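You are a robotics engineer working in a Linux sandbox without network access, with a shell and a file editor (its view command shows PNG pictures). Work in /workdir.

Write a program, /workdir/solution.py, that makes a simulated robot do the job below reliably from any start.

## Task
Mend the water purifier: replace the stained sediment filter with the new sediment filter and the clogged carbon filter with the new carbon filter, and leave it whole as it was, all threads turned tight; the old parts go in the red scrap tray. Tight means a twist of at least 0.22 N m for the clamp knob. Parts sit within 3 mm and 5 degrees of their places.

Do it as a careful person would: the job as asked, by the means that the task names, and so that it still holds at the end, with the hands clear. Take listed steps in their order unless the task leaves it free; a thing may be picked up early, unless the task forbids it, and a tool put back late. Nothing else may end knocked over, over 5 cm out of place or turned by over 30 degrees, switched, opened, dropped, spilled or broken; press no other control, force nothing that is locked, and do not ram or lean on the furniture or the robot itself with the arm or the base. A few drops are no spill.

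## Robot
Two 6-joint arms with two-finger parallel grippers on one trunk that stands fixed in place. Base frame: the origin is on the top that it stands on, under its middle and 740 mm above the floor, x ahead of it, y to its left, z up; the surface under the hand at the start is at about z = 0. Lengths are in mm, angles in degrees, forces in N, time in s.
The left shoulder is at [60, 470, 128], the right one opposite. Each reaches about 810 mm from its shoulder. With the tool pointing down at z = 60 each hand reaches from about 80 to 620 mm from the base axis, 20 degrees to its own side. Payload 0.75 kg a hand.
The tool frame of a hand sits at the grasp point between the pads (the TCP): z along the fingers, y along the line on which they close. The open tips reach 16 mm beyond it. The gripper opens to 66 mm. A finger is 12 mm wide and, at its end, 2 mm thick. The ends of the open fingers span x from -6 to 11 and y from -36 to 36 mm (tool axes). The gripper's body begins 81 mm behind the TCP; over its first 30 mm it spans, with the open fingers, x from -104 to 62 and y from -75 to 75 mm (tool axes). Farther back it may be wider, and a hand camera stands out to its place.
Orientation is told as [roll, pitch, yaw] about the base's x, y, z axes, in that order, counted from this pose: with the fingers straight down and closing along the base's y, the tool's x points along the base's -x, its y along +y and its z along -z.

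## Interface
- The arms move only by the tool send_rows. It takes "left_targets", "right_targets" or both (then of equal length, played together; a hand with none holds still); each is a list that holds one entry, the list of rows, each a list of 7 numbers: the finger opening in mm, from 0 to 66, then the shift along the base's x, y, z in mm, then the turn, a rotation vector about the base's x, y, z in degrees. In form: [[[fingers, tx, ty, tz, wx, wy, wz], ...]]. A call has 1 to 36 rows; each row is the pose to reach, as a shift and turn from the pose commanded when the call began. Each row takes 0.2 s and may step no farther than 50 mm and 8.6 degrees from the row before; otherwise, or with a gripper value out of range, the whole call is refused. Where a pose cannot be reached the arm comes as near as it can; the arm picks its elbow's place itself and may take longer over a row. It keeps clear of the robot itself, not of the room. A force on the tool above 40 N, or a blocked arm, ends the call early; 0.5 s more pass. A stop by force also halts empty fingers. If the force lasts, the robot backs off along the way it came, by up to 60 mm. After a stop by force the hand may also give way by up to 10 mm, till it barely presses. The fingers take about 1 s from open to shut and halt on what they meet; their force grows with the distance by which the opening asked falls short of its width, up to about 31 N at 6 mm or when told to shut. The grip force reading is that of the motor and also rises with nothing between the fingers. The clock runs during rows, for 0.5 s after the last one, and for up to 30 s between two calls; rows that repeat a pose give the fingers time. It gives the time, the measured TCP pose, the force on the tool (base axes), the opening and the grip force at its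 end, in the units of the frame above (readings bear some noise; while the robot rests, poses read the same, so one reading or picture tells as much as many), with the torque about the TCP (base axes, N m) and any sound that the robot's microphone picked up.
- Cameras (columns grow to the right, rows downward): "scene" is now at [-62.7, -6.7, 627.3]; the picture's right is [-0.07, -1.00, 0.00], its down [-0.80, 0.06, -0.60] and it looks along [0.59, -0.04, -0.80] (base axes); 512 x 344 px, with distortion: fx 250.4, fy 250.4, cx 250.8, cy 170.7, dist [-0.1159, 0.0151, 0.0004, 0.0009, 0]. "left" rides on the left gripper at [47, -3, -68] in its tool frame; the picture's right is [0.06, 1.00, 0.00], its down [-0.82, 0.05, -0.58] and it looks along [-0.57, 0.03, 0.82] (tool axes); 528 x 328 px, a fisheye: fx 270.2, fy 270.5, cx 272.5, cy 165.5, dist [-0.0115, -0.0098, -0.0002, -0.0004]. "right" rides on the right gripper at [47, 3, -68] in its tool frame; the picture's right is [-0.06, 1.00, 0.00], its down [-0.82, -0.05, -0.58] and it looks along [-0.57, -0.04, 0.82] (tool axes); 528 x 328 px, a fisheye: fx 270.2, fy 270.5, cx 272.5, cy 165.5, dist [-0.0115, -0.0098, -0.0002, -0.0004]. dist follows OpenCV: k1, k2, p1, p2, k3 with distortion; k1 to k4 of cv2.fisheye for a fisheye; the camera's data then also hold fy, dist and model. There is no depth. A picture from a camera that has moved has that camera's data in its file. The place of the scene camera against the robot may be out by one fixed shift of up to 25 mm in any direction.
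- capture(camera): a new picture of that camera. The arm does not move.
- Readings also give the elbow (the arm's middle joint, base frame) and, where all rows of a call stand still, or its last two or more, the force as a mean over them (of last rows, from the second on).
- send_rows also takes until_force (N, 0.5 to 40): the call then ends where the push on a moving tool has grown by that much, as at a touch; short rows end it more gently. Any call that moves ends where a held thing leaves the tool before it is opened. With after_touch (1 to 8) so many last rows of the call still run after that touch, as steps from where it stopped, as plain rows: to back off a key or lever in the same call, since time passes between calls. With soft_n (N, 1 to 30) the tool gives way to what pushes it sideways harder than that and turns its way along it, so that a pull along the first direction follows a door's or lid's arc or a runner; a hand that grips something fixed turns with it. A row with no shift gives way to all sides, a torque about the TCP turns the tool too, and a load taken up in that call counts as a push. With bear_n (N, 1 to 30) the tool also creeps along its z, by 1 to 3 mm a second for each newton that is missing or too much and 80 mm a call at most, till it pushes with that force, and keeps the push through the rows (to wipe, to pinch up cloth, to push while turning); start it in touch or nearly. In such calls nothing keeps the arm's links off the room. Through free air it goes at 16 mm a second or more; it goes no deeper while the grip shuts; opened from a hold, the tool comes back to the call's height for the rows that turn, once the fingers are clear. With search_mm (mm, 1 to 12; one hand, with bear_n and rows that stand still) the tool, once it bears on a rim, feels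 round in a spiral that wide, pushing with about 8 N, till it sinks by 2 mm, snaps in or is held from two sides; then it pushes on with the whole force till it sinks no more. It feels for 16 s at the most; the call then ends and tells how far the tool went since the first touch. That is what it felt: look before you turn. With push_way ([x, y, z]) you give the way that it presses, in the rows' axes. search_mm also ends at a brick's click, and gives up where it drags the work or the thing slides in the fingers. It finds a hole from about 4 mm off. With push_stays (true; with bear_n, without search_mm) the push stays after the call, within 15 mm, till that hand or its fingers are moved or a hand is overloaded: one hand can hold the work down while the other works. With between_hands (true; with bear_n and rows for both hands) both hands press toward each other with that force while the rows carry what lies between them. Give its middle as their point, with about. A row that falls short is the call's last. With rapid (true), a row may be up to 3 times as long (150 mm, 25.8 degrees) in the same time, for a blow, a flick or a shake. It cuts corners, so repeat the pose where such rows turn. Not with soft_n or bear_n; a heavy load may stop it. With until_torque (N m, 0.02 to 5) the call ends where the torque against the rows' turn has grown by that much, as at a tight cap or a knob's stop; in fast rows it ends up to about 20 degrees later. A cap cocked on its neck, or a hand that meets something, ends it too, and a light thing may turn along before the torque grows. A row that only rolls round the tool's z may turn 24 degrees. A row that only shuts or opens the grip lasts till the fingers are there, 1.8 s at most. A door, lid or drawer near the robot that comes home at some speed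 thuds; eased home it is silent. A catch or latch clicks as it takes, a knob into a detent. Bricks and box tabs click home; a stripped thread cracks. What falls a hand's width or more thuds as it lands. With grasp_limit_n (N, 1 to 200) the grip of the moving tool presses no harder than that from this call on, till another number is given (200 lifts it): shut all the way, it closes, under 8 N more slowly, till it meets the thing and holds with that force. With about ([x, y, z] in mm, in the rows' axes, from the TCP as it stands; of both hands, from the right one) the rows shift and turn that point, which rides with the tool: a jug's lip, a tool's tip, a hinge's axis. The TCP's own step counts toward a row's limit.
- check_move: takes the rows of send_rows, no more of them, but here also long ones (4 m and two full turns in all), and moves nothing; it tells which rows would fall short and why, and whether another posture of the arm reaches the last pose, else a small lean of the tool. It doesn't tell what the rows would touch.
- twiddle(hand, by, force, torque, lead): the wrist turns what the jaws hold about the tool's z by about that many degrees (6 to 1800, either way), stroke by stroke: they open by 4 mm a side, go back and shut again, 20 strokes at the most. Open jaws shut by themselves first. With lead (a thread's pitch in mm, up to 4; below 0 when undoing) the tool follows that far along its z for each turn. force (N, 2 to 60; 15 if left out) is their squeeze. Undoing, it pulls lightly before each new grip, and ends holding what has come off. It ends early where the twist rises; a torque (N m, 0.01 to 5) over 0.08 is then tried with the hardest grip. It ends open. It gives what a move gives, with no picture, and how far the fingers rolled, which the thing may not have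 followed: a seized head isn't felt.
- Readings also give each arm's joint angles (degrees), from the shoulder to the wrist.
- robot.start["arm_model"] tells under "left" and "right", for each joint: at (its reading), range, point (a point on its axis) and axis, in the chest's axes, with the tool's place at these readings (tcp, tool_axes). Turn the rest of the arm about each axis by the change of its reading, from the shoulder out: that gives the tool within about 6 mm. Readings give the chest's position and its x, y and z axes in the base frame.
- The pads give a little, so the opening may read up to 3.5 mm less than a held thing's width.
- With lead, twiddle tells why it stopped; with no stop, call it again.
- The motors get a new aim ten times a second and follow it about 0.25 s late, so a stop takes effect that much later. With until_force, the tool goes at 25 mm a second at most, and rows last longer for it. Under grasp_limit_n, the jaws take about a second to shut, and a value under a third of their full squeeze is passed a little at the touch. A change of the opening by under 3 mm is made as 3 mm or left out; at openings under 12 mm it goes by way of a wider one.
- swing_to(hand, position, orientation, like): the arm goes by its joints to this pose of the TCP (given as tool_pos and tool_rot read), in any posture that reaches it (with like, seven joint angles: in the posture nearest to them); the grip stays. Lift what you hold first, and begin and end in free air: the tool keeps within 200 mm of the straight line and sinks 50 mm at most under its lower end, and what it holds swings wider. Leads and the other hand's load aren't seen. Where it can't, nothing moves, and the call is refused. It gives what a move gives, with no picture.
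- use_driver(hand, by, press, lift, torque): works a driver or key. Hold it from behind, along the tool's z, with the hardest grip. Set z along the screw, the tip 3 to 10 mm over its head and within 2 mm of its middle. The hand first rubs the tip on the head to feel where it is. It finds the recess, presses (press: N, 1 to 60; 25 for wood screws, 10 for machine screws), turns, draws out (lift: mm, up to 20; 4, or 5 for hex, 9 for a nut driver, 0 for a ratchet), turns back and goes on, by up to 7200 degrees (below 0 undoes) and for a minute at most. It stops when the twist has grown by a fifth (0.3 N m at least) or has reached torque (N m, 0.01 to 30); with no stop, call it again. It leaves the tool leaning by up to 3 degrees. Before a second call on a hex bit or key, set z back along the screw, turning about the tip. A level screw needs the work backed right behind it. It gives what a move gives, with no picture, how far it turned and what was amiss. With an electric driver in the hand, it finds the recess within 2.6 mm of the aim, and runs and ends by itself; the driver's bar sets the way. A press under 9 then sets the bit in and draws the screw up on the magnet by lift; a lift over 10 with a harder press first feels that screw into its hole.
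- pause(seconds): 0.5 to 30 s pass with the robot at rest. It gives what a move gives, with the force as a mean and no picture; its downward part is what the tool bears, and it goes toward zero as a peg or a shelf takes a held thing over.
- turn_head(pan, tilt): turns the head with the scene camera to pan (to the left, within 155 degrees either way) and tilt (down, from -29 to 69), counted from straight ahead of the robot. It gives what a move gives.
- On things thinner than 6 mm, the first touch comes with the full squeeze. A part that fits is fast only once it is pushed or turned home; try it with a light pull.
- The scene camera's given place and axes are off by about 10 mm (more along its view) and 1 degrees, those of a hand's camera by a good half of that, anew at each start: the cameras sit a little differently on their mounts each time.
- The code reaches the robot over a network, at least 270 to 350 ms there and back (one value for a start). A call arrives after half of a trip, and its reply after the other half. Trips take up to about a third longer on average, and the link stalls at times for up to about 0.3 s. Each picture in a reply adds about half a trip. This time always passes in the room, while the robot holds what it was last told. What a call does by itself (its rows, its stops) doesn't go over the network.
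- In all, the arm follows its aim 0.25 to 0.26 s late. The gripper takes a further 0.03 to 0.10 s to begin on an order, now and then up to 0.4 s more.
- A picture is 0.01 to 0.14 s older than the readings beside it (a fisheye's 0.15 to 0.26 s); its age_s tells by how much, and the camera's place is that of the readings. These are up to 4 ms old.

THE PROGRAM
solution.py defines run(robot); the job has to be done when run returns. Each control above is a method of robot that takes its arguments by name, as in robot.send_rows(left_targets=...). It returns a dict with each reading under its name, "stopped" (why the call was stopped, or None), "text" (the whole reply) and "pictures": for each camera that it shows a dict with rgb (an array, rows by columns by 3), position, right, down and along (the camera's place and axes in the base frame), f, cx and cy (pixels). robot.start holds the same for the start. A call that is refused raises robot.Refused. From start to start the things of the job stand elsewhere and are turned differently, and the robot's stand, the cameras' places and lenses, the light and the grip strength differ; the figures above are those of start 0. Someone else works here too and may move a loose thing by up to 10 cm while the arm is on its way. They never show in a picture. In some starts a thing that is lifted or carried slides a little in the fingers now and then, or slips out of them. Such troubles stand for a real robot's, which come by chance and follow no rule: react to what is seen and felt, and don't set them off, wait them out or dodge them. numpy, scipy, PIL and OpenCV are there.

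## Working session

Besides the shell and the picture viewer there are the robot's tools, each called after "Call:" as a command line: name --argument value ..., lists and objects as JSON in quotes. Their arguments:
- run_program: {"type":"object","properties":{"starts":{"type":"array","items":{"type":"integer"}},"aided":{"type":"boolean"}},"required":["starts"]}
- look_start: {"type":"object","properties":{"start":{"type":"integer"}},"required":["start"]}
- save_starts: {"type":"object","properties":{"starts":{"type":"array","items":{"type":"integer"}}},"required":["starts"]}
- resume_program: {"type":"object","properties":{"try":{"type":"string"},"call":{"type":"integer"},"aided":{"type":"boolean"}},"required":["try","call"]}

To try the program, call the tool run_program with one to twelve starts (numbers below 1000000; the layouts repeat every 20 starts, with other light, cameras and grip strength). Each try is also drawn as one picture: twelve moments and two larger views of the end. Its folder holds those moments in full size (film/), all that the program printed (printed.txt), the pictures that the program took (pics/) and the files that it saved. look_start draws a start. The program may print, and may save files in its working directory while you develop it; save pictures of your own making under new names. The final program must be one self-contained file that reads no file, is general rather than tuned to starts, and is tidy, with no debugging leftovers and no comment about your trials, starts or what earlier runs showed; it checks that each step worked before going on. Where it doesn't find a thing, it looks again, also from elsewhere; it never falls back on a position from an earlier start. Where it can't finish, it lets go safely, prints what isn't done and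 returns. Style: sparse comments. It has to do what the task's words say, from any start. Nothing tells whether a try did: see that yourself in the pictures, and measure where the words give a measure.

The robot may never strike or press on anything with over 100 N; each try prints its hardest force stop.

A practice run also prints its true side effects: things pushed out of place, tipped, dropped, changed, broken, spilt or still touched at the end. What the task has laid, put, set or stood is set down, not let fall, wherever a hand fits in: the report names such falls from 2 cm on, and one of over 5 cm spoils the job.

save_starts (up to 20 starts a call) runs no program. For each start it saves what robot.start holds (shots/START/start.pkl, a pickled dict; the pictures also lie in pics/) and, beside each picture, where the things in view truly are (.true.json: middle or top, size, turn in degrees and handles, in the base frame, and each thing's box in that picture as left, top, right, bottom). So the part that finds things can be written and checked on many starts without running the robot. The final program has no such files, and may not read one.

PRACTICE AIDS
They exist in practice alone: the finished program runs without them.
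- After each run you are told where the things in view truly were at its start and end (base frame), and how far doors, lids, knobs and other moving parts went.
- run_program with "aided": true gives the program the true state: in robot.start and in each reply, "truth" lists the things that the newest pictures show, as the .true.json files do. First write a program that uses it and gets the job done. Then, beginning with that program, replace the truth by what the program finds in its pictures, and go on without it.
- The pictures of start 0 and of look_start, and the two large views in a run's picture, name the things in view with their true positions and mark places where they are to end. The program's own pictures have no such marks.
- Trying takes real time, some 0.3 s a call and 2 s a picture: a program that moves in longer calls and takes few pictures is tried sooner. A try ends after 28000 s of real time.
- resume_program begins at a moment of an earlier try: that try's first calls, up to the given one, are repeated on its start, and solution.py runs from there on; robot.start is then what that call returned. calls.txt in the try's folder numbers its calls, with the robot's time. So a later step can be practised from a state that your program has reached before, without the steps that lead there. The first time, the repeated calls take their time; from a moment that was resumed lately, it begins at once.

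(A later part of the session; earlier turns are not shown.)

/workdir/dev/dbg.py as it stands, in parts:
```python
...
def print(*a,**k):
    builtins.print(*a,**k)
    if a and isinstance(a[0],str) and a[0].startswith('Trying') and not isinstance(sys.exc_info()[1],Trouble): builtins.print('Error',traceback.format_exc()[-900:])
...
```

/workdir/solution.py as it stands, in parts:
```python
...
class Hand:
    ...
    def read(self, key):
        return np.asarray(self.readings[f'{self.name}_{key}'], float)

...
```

Call:
run_program --starts '[320,321,322,323,324,325,326,327,328,329]'

```text
start 320: the program ran to its end; ended at 1541 s after 548 calls; force stops 0; side effects: none; picture: runs/108_start320/film.png
truly, at the start (base frame, mm): water purifier middle [245.0, -114.0, 83.0], turned -132.0 degrees; new sediment filter middle [299.0, 289.0, 54.0], turned -87.0 degrees; new carbon filter middle [302.0, 217.0, 54.0], turned -87.0 degrees; membrane filter middle [267.0, -147.0, 76.0], turned -132.0 degrees; purifier cover middle [264.0, -94.0, 164.0], turned -132.0 degrees; stained sediment filter middle [261.0, -40.0, 76.0], turned -132.0 degrees; clogged carbon filter middle [210.0, -96.0, 76.0], turned -132.0 degrees; scrap top [302.0, -334.0, 4.0], turned -90.0 degrees; red scrap tray middle [302.0, -334.0, 15.0], turned -90.0 degrees; purple spares tray middle [300.0, 253.0, 7.0], turned -87.0 degrees; purifier leaflet middle [549.0, -86.0, 133.0], turned -90.0 degrees
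truly, at the end (base frame, mm): water purifier middle [246.0, -114.0, 83.0], turned -132.0 degrees; new sediment filter middle [261.0, -40.0, 76.0], turned -130.0 degrees; new carbon filter middle [211.0, -96.0, 76.0], turned -124.0 degrees; membrane filter middle [267.0, -147.0, 76.0], turned -132.0 degrees; mineral filter middle [318.0, -91.0, 76.0], turned -132.0 degrees; filter head middle [264.0, -93.0, 135.0], turned 48.0 degrees; purifier cover middle [264.0, -92.0, 164.0], turned -132.0 degrees; clamp knob middle [264.0, -93.0, 162.0], turned 148.0 degrees; stained sediment filter middle [338.0, -314.0, 54.0], turned 177.0 degrees; clogged carbon filter middle [277.0, -361.0, 54.0], turned 170.0 degrees; scrap top [302.0, -334.0, 4.0], turned -90.0 degrees; red scrap tray middle [302.0, -334.0, 15.0], turned -90.0 degrees; purple spares tray middle [300.0, 253.0, 7.0], turned -87.0 degrees; blue shorts middle [461.0, 478.0, 34.0], its own corners (two of the hem, then the upper outer ends) [[471.0, 524.0, 1.0], [342.0, 515.0, 1.0], [343.0, 410.0, 6.0], [491.0, 385.0, 2.0]], the middle of its top edge [385.0, 458.0, 1.0], 18% lying open
Trying to put the filter head back: the filter head slipped out of the fingers.
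The purifier is mended.

start 321: the program ran to its end; ended at 1092 s after 399 calls; force stops 0; side effects: none; picture: runs/108_start321/film.png
truly, at the start (base frame, mm): water purifier middle [259.0, -27.0, 83.0], turned -49.0 degrees; new sediment filter middle [346.0, 339.0, 54.0], turned -90.0 degrees; new carbon filter middle [346.0, 267.0, 54.0], turned -90.0 degrees; purifier cover middle [241.0, -6.0, 164.0], turned -49.0 degrees; stained sediment filter middle [188.0, -2.0, 76.0], turned -49.0 degrees; clogged carbon filter middle [238.0, -59.0, 76.0], turned -49.0 degrees; scrap top [324.0, -295.0, 4.0], turned -111.0 degrees; purifier leaflet middle [545.0, -5.0, 133.0], turned -89.0 degrees; red scrap tray middle [324.0, -295.0, 15.0], turned -111.0 degrees; purple spares tray middle [346.0, 303.0, 7.0], turned -90.0 degrees
truly, at the end (base frame, mm): water purifier middle [259.0, -27.0, 83.0], turned -49.0 degrees; new sediment filter middle [187.0, -2.0, 76.0], turned -50.0 degrees; new carbon filter middle [238.0, -59.0, 76.0], turned 176.0 degrees; membrane filter middle [295.0, -9.0, 76.0], turned -49.0 degrees; mineral filter middle [245.0, 48.0, 76.0], turned -50.0 degrees; purifier cover middle [242.0, -7.0, 164.0], turned -49.0 degrees; stained sediment filter middle [363.0, -281.0, 54.0], turned -21.0 degrees; clogged carbon filter middle [295.0, -316.0, 54.0], turned -53.0 degrees; scrap top [324.0, -295.0, 4.0], turned -111.0 degrees; red scrap tray middle [324.0, -295.0, 15.0], turned -111.0 degrees; purple spares tray middle [346.0, 303.0, 7.0], turned -90.0 degrees; blue shorts middle [461.0, 528.0, 34.0], its own corners (two of the hem, then the upper outer ends) [[471.0, 574.0, 1.0], [342.0, 565.0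, 1.0], [343.0, 460.0, 6.0], [491.0, 435.0, 2.0]], the middle of its top edge [385.0, 508.0, 1.0], 18% lying open
The purifier is mended.

start 322: the program ran to its end; ended at 1357 s after 496 calls; force stops 0; side effects: none; picture: runs/108_start322/film.png
truly, at the start (base frame, mm): water purifier middle [251.0, -89.0, 83.0], turned -39.0 degrees; new sediment filter middle [286.0, 212.0, 54.0], turned 13.0 degrees; new carbon filter middle [350.0, 154.0, 54.0], turned -57.0 degrees; membrane filter middle [283.0, -66.0, 76.0], turned -39.0 degrees; mineral filter middle [224.0, -18.0, 76.0], turned -39.0 degrees; purifier cover middle [229.0, -72.0, 164.0], turned -39.0 degrees; stained sediment filter middle [176.0, -77.0, 76.0], turned -39.0 degrees; clogged carbon filter middle [235.0, -125.0, 76.0], turned -39.0 degrees; scrap top [284.0, -423.0, 4.0], turned -52.0 degrees; blue shorts middle [461.0, 428.0, 34.0], its own corners (two of the hem, then the upper outer ends) [[471.0, 474.0, 1.0], [342.0, 465.0, 1.0], [343.0, 360.0, 6.0], [491.0, 335.0, 2.0]], the middle of its top edge [385.0, 408.0, 1.0], 18% lying open; red scrap tray middle [284.0, -423.0, 15.0], turned -52.0 degrees; purifier leaflet middle [562.0, -103.0, 133.0], turned -88.0 degrees; purple spares tray middle [330.0, 185.0, 7.0], turned -57.0 degrees
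truly, at the end (base frame, mm): water purifier middle [251.0, -89.0, 83.0], turned -39.0 degrees; new sediment filter middle [176.0, -77.0, 76.0], turned -93.0 degrees; new carbon filter middle [235.0, -125.0, 76.0], turned -120.0 degrees; membrane filter middle [283.0, -66.0, 76.0], turned -39.0 degrees; mineral filter middle [224.0, -18.0, 76.0], turned -39.0 degrees; filter head middle [230.0, -71.0, 135.0], turned -39.0 degrees; purifier cover middle [230.0, -71.0, 164.0], turned -39.0 degrees; clamp knob middle [229.0, -72.0, 162.0], turned -108.0 degrees; stained sediment filter middle [322.0, -440.0, 54.0], turned -36.0 degrees; clogged carbon filter middle [245.0, -425.0, 54.0], turned -74.0 degrees; scrap top [284.0, -423.0, 4.0], turned -52.0 degrees; red scrap tray middle [284.0, -423.0, 15.0], turned -52.0 degrees; blue shorts middle [461.0, 428.0, 34.0], its own corners (two of the hem, then the upper outer ends) [[471.0, 474.0, 1.0], [342.0, 465.0, 1.0], [343.0, 360.0, 6.0], [491.0, 335.0, 2.0]], the middle of its top edge [385.0, 408.0, 1.0], 18% lying open; purple spares tray middle [329.0, 186.0, 7.0], turned -58.0 degrees
The purifier is mended.

start 323: the program ran to its end; ended at 1133 s after 414 calls; force stops 0; side effects: none; picture: runs/108_start323/film.png
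truly, at the start (base frame, mm): water purifier middle [336.0, 4.0, 83.0], turned -137.0 degrees; new sediment filter middle [381.0, 331.0, 54.0], turned -111.0 degrees; new carbon filter middle [374.0, 255.0, 54.0], turned -89.0 degrees; membrane filter middle [354.0, -31.0, 76.0], turned -137.0 degrees; purifier cover middle [356.0, 23.0, 164.0], turned -137.0 degrees; stained sediment filter middle [358.0, 76.0, 76.0], turned -137.0 degrees; clogged carbon filter middle [302.0, 24.0, 76.0], turned -137.0 degrees; scrap top [365.0, -238.0, 4.0], turned -112.0 degrees; purple spares tray middle [373.0, 291.0, 7.0], turned -89.0 degrees; red scrap tray middle [365.0, -238.0, 15.0], turned -112.0 degrees; purifier leaflet middle [600.0, 92.0, 133.0], turned -94.0 degrees
truly, at the end (base frame, mm): water purifier middle [336.0, 4.0, 83.0], turned -137.0 degrees; new sediment filter middle [358.0, 76.0, 76.0], turned -150.0 degrees; new carbon filter middle [303.0, 25.0, 76.0], turned -113.0 degrees; membrane filter middle [354.0, -31.0, 76.0], turned -137.0 degrees; mineral filter middle [410.0, 21.0, 76.0], turned -137.0 degrees; filter head middle [356.0, 23.0, 135.0], turned -137.0 degrees; purifier cover middle [355.0, 24.0, 164.0], turned -137.0 degrees; clamp knob middle [356.0, 23.0, 162.0], turned 111.0 degrees; stained sediment filter middle [401.0, -225.0, 54.0], turned -157.0 degrees; clogged carbon filter middle [334.0, -257.0, 54.0], turned 173.0 degrees; scrap top [365.0, -238.0, 4.0], turned -112.0 degrees; purple spares tray middle [373.0, 291.0, 7.0], turned -89.0 degrees; red scrap tray middle [365.0, -238.0, 15.0], turned -112.0 degrees; blue shorts middle [511.0, 528.0, 34.0], its own corners (two of the hem, then the upper outer ends) [[521.0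, 574.0, 1.0], [392.0, 565.0, 1.0], [393.0, 461.0, 6.0], [541.0, 435.0, 2.0]], the middle of its top edge [435.0, 508.0, 1.0], 18% lying open
The purifier is mended.

start 324: the program ran to its end; ended at 1123 s after 416 calls; force stops 0; side effects: none; picture: runs/108_start324/film.png
truly, at the start (base frame, mm): water purifier middle [289.0, 56.0, 83.0], turned -82.0 degrees; new sediment filter middle [285.0, 332.0, 54.0], turned -94.0 degrees; new carbon filter middle [281.0, 261.0, 54.0], turned -94.0 degrees; membrane filter middle [328.0, 52.0, 76.0], turned -82.0 degrees; mineral filter middle [318.0, 127.0, 76.0], turned -82.0 degrees; filter head middle [285.0, 84.0, 135.0], turned -82.0 degrees; purifier cover middle [285.0, 84.0, 164.0], turned -82.0 degrees; stained sediment filter middle [242.0, 116.0, 76.0], turned -82.0 degrees; clogged carbon filter middle [253.0, 41.0, 76.0], turned -82.0 degrees; scrap top [226.0, -266.0, 4.0], turned -82.0 degrees; purple spares tray middle [283.0, 296.0, 7.0], turned -94.0 degrees; purifier leaflet middle [504.0, -56.0, 133.0], turned -89.0 degrees; red scrap tray middle [226.0, -266.0, 15.0], turned -82.0 degrees; blue shorts middle [411.0, 528.0, 34.0], its own corners (two of the hem, then the upper outer ends) [[421.0, 574.0, 1.0], [292.0, 565.0, 1.0], [293.0, 461.0, 6.0], [441.0, 435.0, 2.0]], the middle of its top edge [335.0, 508.0, 1.0], 18% lying open
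truly, at the end (base frame, mm): water purifier middle [289.0, 56.0, 83.0], turned -82.0 degrees; new sediment filter middle [243.0, 116.0, 76.0], turned -66.0 degrees; new carbon filter middle [253.0, 40.0, 76.0], turned -126.0 degrees; purifier cover middle [286.0, 83.0, 164.0], turned -83.0 degrees; stained sediment filter middle [256.0, -237.0, 54.0], turned -157.0 degrees; clogged carbon filter middle [208.0, -298.0, 54.0], turned -127.0 degrees; scrap top [226.0, -266.0, 4.0], turned -82.0 degrees; purple spares tray middle [283.0, 296.0, 7.0], turned -94.0 degrees; red scrap tray middle [226.0, -266.0, 15.0], turned -82.0 degrees; blue shorts middle [411.0, 528.0, 34.0], its own corners (two of the hem, then the upper outer ends) [[421.0, 574.0, 1.0], [292.0, 565.0, 1.0], [293.0, 461.0, 6.0], [441.0, 435.0, 2.0]], the middle of its top edge [335.0, 508.0, 1.0], 18% lying open
The purifier is mended.

start 325: the program ran to its end; ended at 1302 s after 481 calls; force stops 0; side effects: none; picture: runs/108_start325/film.png
truly, at the start (base frame, mm): water purifier middle [365.0, 1.0, 83.0], turned -130.0 degrees; new sediment filter middle [360.0, 324.0, 54.0], turned -86.0 degrees; new carbon filter middle [365.0, 252.0, 54.0], turned -86.0 degrees; membrane filter middle [388.0, -32.0, 76.0], turned -130.0 degrees; purifier cover middle [383.0, 22.0, 164.0], turned -130.0 degrees; stained sediment filter middle [378.0, 75.0, 76.0], turned -130.0 degrees; clogged carbon filter middle [329.0, 17.0, 76.0], turned -130.0 degrees; scrap top [407.0, -240.0, 4.0], turned -77.0 degrees; red scrap tray middle [407.0, -240.0, 15.0], turned -77.0 degrees; purple spares tray middle [363.0, 288.0, 7.0], turned -86.0 degrees; purifier leaflet middle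 [616.0, 23.0, 133.0], turned -88.0 degrees
truly, at the end (base frame, mm): water purifier middle [365.0, 1.0, 83.0], turned -130.0 degrees; new sediment filter middle [378.0, 75.0, 76.0], turned -131.0 degrees; new carbon filter middle [329.0, 17.0, 76.0], turned -150.0 degrees; membrane filter middle [388.0, -32.0, 76.0], turned -130.0 degrees; filter head middle [383.0, 23.0, 135.0], turned -129.0 degrees; purifier cover middle [382.0, 23.0, 164.0], turned -129.0 degrees; clamp knob middle [383.0, 22.0, 162.0], turned 83.0 degrees; stained sediment filter middle [431.0, -205.0, 54.0], turned -168.0 degrees; clogged carbon filter middle [389.0, -273.0, 54.0], turned -152.0 degrees; scrap top [407.0, -240.0, 4.0], turned -77.0 degrees; purple spares tray middle [363.0, 288.0, 7.0], turned -86.0 degrees; red scrap tray middle [407.0, -240.0, 15.0], turned -77.0 degrees; blue shorts middle [511.0, 528.0, 34.0], its own corners (two of the hem, then the upper outer ends) [[521.0, 574.0, 1.0], [392.0, 565.0, 1.0], [393.0, 460.0, 6.0], [541.0, 435.0, 2.0]], the middle of its top edge [435.0, 508.0, 1.0], 18% lying open
Trying to put the filter head back: the filter head is not where it was seen.
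Trying to put the filter head back: the filter head has been moved.
The purifier is mended.

start 326: the program ran to its end; ended at 1109 s after 401 calls; force stops 0; side effects: none; picture: runs/108_start326/film.png
truly, at the start (base frame, mm): water purifier middle [252.0, -22.0, 83.0], turned -125.0 degrees; new sediment filter middle [385.0, 326.0, 54.0], turned -81.0 degrees; new carbon filter middle [397.0, 255.0, 54.0], turned -81.0 degrees; membrane filter middle [278.0, -52.0, 76.0], turned -125.0 degrees; purifier cover middle [268.0, 1.0, 164.0], turned -125.0 degrees; stained sediment filter middle [258.0, 53.0, 76.0], turned -125.0 degrees; clogged carbon filter middle [215.0, -9.0, 76.0], turned -125.0 degrees; scrap top [330.0, -288.0, 4.0], turned -113.0 degrees; red scrap tray middle [330.0, -288.0, 15.0], turned -113.0 degrees; purple spares tray middle [391.0, 291.0, 7.0], turned -81.0 degrees; purifier leaflet middle [612.0, 96.0, 133.0], turned -88.0 degrees
truly, at the end (base frame, mm): water purifier middle [252.0, -22.0, 83.0], turned -125.0 degrees; new sediment filter middle [259.0, 53.0, 76.0], turned -123.0 degrees; new carbon filter middle [215.0, -10.0, 76.0], turned -123.0 degrees; membrane filter middle [278.0, -52.0, 76.0], turned -125.0 degrees; mineral filter middle [321.0, 10.0, 76.0], turned -125.0 degrees; purifier cover middle [268.0, 1.0, 164.0], turned -126.0 degrees; stained sediment filter middle [372.0, -270.0, 54.0], turned 173.0 degrees; clogged carbon filter middle [298.0, -303.0, 54.0], turned -143.0 degrees; scrap top [330.0, -288.0, 4.0], turned -113.0 degrees; red scrap tray middle [330.0, -288.0, 15.0], turned -113.0 degrees; purple spares tray middle [391.0, 291.0, 7.0], turned -81.0 degrees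; blue shorts middle [511.0, 528.0, 34.0], its own corners (two of the hem, then the upper outer ends) [[521.0, 574.0, 1.0], [392.0, 565.0, 1.0], [393.0, 460.0, 6.0], [541.0, 435.0, 2.0]], the middle of its top edge [435.0, 508.0, 1.0], 18% lying open
The purifier is mended.

start 327: the program ran to its end; ended at 1315 s after 471 calls; force stops 0; side effects: none; picture: runs/108_start327/film.png
truly, at the start (base frame, mm): water purifier middle [283.0, -64.0, 83.0], turned -55.0 degrees; new sediment filter middle [376.0, 289.0, 54.0], turned -86.0 degrees; new carbon filter middle [360.0, 218.0, 54.0], turned -52.0 degrees; mineral filter middle [276.0, 12.0, 76.0], turned -55.0 degrees; purifier cover middle [267.0, -41.0, 164.0], turned -55.0 degrees; stained sediment filter middle [214.0, -32.0, 76.0], turned -55.0 degrees; clogged carbon filter middle [258.0, -94.0, 76.0], turned -55.0 degrees; scrap top [375.0, -345.0, 4.0], turned -80.0 degrees; red scrap tray middle [375.0, -345.0, 15.0], turned -80.0 degrees; purifier leaflet middle [589.0, -97.0, 133.0], turned -87.0 degrees; purple spares tray middle [379.0, 253.0, 7.0], turned -86.0 degrees
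truly, at the end (base frame, mm): water purifier middle [283.0, -64.0, 83.0], turned -55.0 degrees; new sediment filter middle [214.0, -32.0, 76.0], turned -37.0 degrees; new carbon filter middle [257.0, -94.0, 76.0], turned -127.0 degrees; membrane filter middle [320.0, -50.0, 76.0], turned -56.0 degrees; mineral filter middle [276.0, 12.0, 76.0], turned -55.0 degrees; purifier cover middle [266.0, -42.0, 164.0], turned -56.0 degrees; stained sediment filter middle [399.0, -310.0, 54.0], turned -19.0 degrees; clogged carbon filter middle [351.0, -380.0, 54.0], turned -67.0 degrees; scrap top [375.0, -345.0, 4.0], turned -80.0 degrees; red scrap tray middle [375.0, -345.0, 15.0], turned -80.0 degrees; purple spares tray middle [379.0, 253.0, 7.0], turned -86.0 degrees; blue shorts middle [511.0, 478.0, 34.0], its own corners (two of the hem, then the upper outer ends) [[521.0, 524.0, 1.0], [392.0, 515.0, 1.0], [393.0, 410.0, 6.0], [541.0, 385.0, 2.0]], the middle of its top edge [435.0, 458.0, 1.0], 18% lying open
Trying to fit the new sediment filter: the new sediment filter slipped out of the fingers.
The purifier is mended.

start 328: the program ran to its end; ended at 1154 s after 422 calls; force stops 0; side effects: none; picture: runs/108_start328/film.png
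truly, at the start (base frame, mm): water purifier middle [231.0, -2.0, 83.0], turned -42.0 degrees; new sediment filter middle [338.0, 330.0, 54.0], turned -77.0 degrees; new carbon filter middle [369.0, 257.0, 54.0], turned -73.0 degrees; membrane filter middle [265.0, 19.0, 76.0], turned -42.0 degrees; mineral filter middle [208.0, 70.0, 76.0], turned -42.0 degrees; purifier cover middle [211.0, 17.0, 164.0], turned -42.0 degrees; stained sediment filter middle [157.0, 14.0, 76.0], turned -42.0 degrees; scrap top [462.0, -217.0, 4.0], turned -91.0 degrees; purple spares tray middle [359.0, 292.0, 7.0], turned -73.0 degrees; red scrap tray middle [462.0, -217.0, 15.0], turned -91.0 degrees; purifier leaflet middle [609.0, 93.0, 133.0], turned -85.0 degrees
truly, at the end (base frame, mm): water purifier middle [231.0, -2.0, 83.0], turned -42.0 degrees; new sediment filter middle [157.0, 15.0, 76.0], turned 144.0 degrees; new carbon filter middle [213.0, -37.0, 76.0], turned -136.0 degrees; membrane filter middle [265.0, 19.0, 76.0], turned -43.0 degrees; filter head middle [211.0, 17.0, 135.0], turned -43.0 degrees; purifier cover middle [211.0, 18.0, 164.0], turned -43.0 degrees; clamp knob middle [211.0, 17.0, 162.0], turned 174.0 degrees; stained sediment filter middle [494.0, -193.0, 54.0], turned -16.0 degrees; clogged carbon filter middle [434.0, -245.0, 54.0], turned -51.0 degrees; scrap top [462.0, -217.0, 4.0], turned -91.0 degrees; purple spares tray middle [359.0, 292.0, 7.0], turned -73.0 degrees; blue shorts middle [511.0, 528.0, 34.0], its own corners (two of the hem, then the upper outer ends) [[521.0, 574.0, 1.0], [392.0, 565.0, 1.0], [393.0, 460.0, 6.0], [541.0, 435.0, 2.0]], the middle of its top edge [435.0, 508.0, 1.0], 18% lying open; red scrap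 tray middle [462.0, -217.0, 15.0], turned -91.0 degrees
The purifier is mended.

start 329: the program ran to its end; ended at 1119 s after 406 calls; force stops 0; side effects: none; picture: runs/108_start329/film.png
truly, at the start (base frame, mm): water purifier middle [289.0, -34.0, 83.0], turned -120.0 degrees; new sediment filter middle [358.0, 323.0, 54.0], turned -88.0 degrees; new carbon filter middle [361.0, 251.0, 54.0], turned -88.0 degrees; membrane filter middle [316.0, -62.0, 76.0], turned -120.0 degrees; purifier cover middle [303.0, -10.0, 164.0], turned -120.0 degrees; stained sediment filter middle [289.0, 42.0, 76.0], turned -120.0 degrees; clogged carbon filter middle [251.0, -24.0, 76.0], turned -120.0 degrees; scrap top [428.0, -292.0, 4.0], turned -61.0 degrees; purple spares tray middle [360.0, 287.0, 7.0], turned -88.0 degrees; red scrap tray middle [428.0, -292.0, 15.0], turned -61.0 degrees; purifier leaflet middle [611.0, 97.0, 133.0], turned -91.0 degrees
truly, at the end (base frame, mm): water purifier middle [289.0, -34.0, 83.0], turned -120.0 degrees; new sediment filter middle [289.0, 41.0, 76.0], turned -75.0 degrees; new carbon filter middle [251.0, -24.0, 76.0], turned -119.0 degrees; membrane filter middle [316.0, -62.0, 76.0], turned -120.0 degrees; purifier cover middle [302.0, -10.0, 164.0], turned -121.0 degrees; stained sediment filter middle [469.0, -297.0, 54.0], turned -177.0 degrees; clogged carbon filter middle [392.0, -279.0, 54.0], turned -161.0 degrees; scrap top [428.0, -292.0, 4.0], turned -61.0 degrees; purple spares tray middle [360.0, 287.0, 7.0], turned -88.0 degrees; red scrap tray middle [428.0, -292.0, 15.0], turned -61.0 degrees; blue shorts middle [511.0, 528.0, 34.0], its own corners (two of the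 hem, then the upper outer ends) [[521.0, 574.0, 1.0], [392.0, 565.0, 1.0], [393.0, 461.0, 6.0], [541.0, 435.0, 2.0]], the middle of its top edge [435.0, 508.0, 1.0], 18% lying open
The purifier is mended.
```

View /workdir/runs/108_start320/film.png

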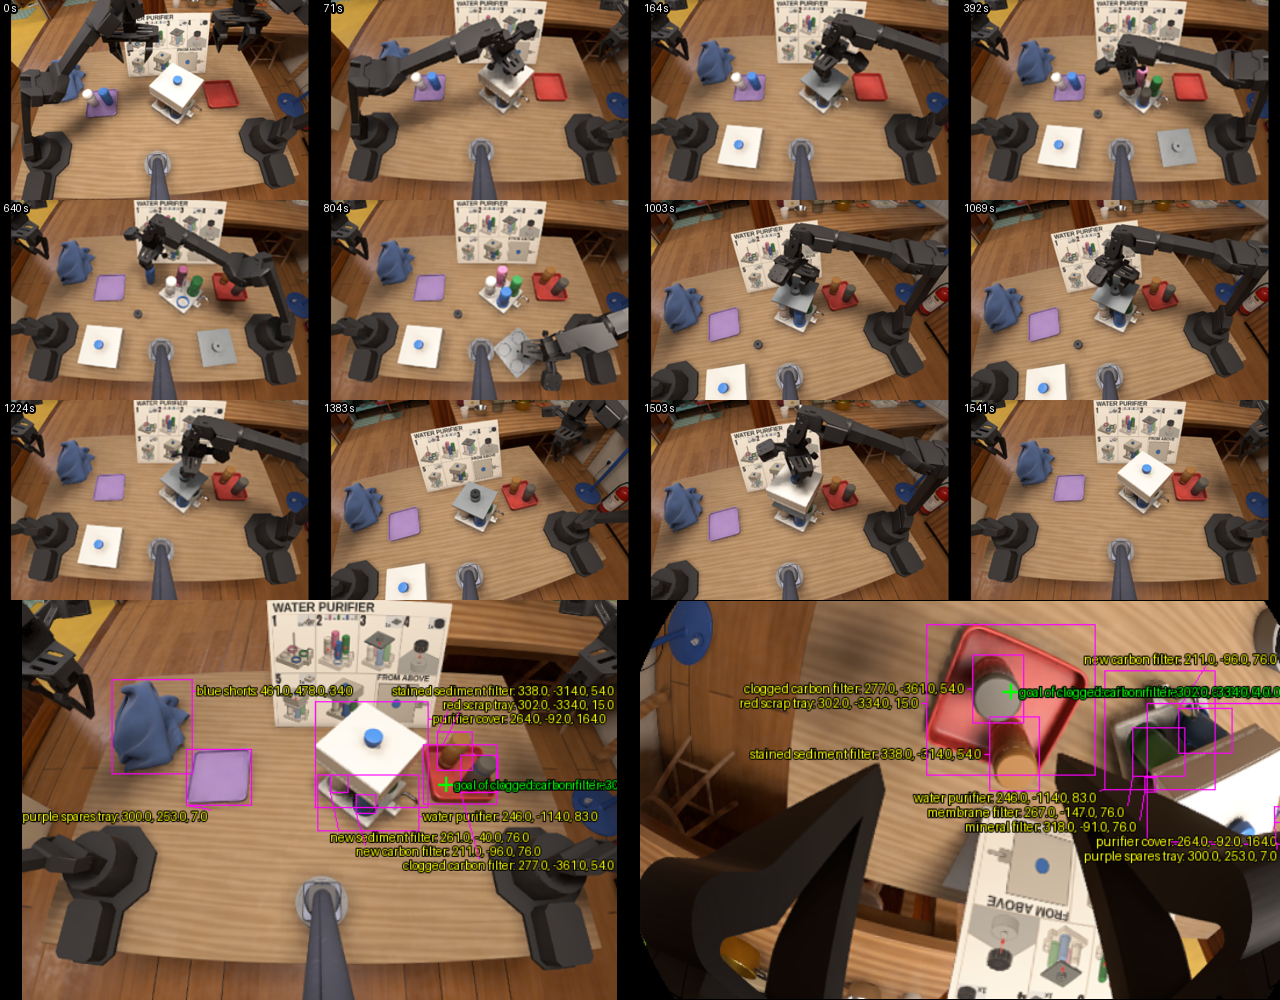

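View /workdir/runs/108_start327/film.png

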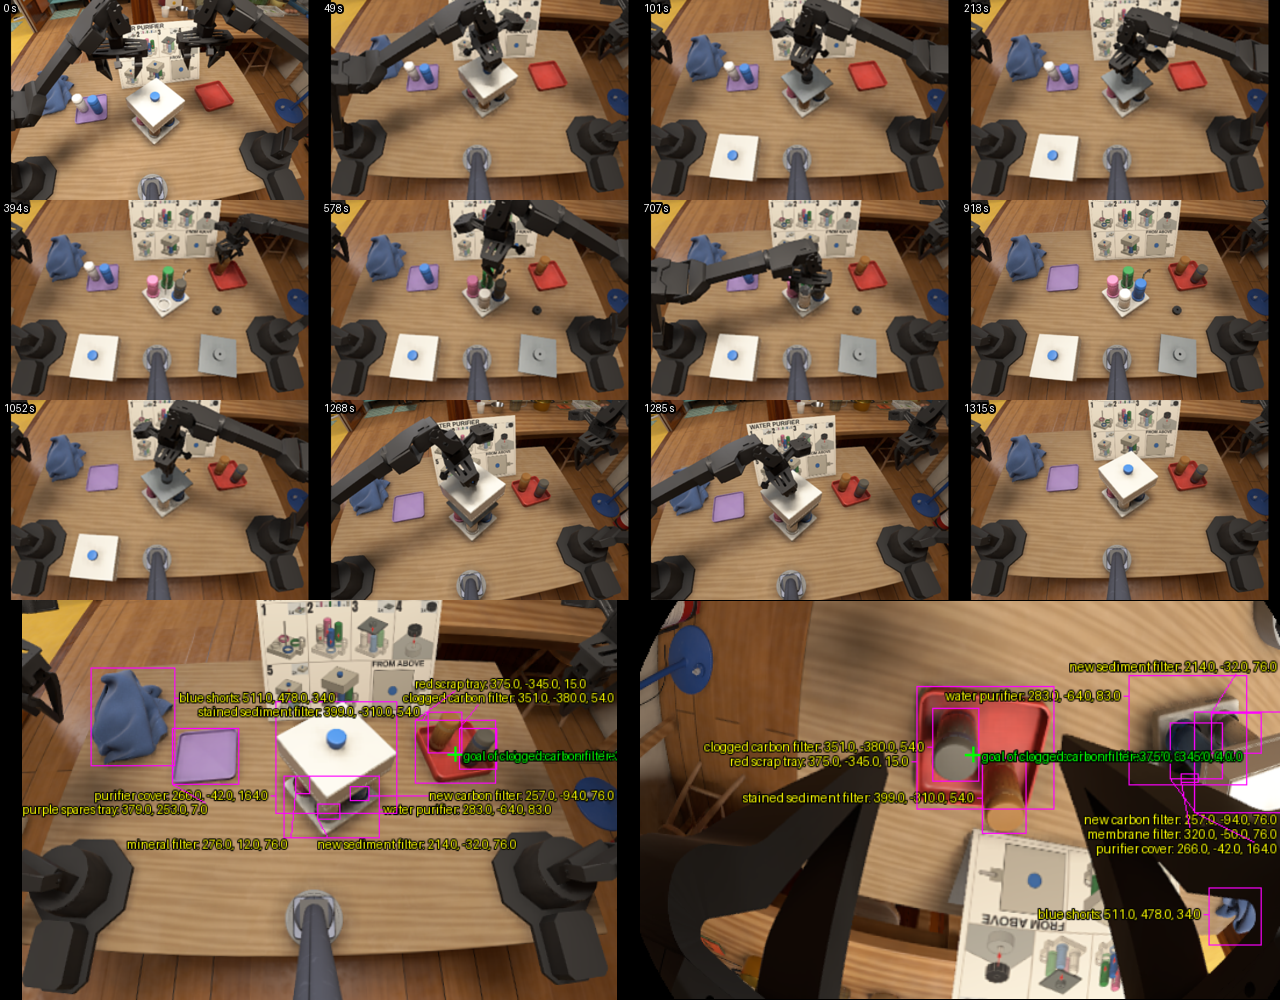

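```bash
cd /workdir; ls runs/108_start320/pics | grep scene.png | tr '\n' ' '; echo; ls runs/108_start320/pics | grep -c png; ls runs/108_start327/pics | grep scene.png | tr '\n' ' '
```

```text
000_scene.png 006_scene.png 012_scene.png 013_scene.png 014_scene.png 015_scene.png 016_scene.png 018_scene.png 054_scene.png 134_scene.png 161_scene.png 165_scene.png 196_scene.png 222_scene.png 250_scene.png 303_scene.png 305_scene.png 324_scene.png 371_scene.png 373_scene.png 396_scene.png 399_scene.png 405_scene.png 408_scene.png 414_scene.png 417_scene.png 423_scene.png 426_scene.png 435_scene.png 436_scene.png 536_scene.png 538_scene.png 582_scene.png 585_scene.png 588_scene.png 591_scene.png 599_scene.png 
167
000_scene.png 006_scene.png 012_scene.png 013_scene.png 014_scene.png 015_scene.png 016_scene.png 018_scene.png 050_scene.png 131_scene.png 156_scene.png 160_scene.png 189_scene.png 237_scene.png 270_scene.png 293_scene.png 321_scene.png 369_scene.png 371_scene.png 385_scene.png 388_scene.png 397_scene.png 398_scene.png 483_scene.png 485_scene.png 502_scene.png 505_scene.png 508_scene.png 511_scene.png 519_scene.png 
```

```bash
cd /workdir && python3 - <<'EOF'
import ast,re,collections
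src=open('solution.py').read(); t=ast.parse(src)
names=collections.Counter(re.findall(r'[A-Za-z_]\w*',src))
defs=[n.name for n in ast.walk(t) if isinstance(n,(ast.FunctionDef,ast.ClassDef))]
tops=[x.id for n in t.body if isinstance(n,ast.Assign) for g in n.targets for x in ast.walk(g) if isinstance(x,ast.Name)]
imps=[a.asname or a.name for n in t.body if isinstance(n,(ast.Import,ast.ImportFrom)) for a in n.names]
print('unused',[d for d in defs+tops+imps if names[d]<2 and not d.startswith('__')])
for f in ast.walk(t):
    if isinstance(f,ast.FunctionDef):
        st={x.id for x in ast.walk(f) if isinstance(x,ast.Name) and isinstance(x.ctx,ast.Store)}|{a.arg for a in f.args.args}
        ld={x.id for x in ast.walk(f) if isinstance(x,ast.Name) and isinstance(x.ctx,ast.Load)}
        u=st-ld-{'_','self'}
        if u: print('local unused',f.name,u)
attrs={x.attr for x in ast.walk(t) if isinstance(x,ast.Attribute) and isinstance(x.ctx,ast.Store)}-{x.attr for x in ast.walk(t) if isinstance(x,ast.Attribute) and isinstance(x.ctx,ast.Load)}
print('attrs never read',attrs)
print('max line',max(map(len,src.split('\n'))))
EOF
grep -n "open(\|pickle\|truth\|imwrite\|sleep\|print(" solution.py; grep -n "#" solution.py | grep -v "# -----"; head -18 solution.py
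```

```text
unused []
attrs never read set()
max line 146
1931:                print(f'Trying to {what}: {trouble}.')
1945:                print(f'Trying to free the hands: {trouble}.')
1952:        print('Not done: ' + '; '.join(what for what, *_ in steps) + '.' if steps else 'The purifier is mended.')
151:# Hue and its tolerance, then the ranges of saturation and of brightness.
1400:            if grip.width < 15:  # a wall leaves the fingers room enough, and cannot be measured from nearer
1909:                self.purifier.parts[thing], thing.astray = pose(KNOB_SEAT + Z * THREAD), False  # back on its thread
"""Replace the sediment and carbon filters of the water purifier.

Poses are 4 x 4 matrices in mm; angles are in degrees. The arms' readings are too coarse for this
job, so every part is measured in the hand's camera by fitting its outline to the picture.
"""
import collections
import copy
import functools
import itertools
import re

import cv2
import numpy as np
from scipy import ndimage
from scipy.spatial.transform import Rotation

# ---------------------------------------------------------------- geometry
```

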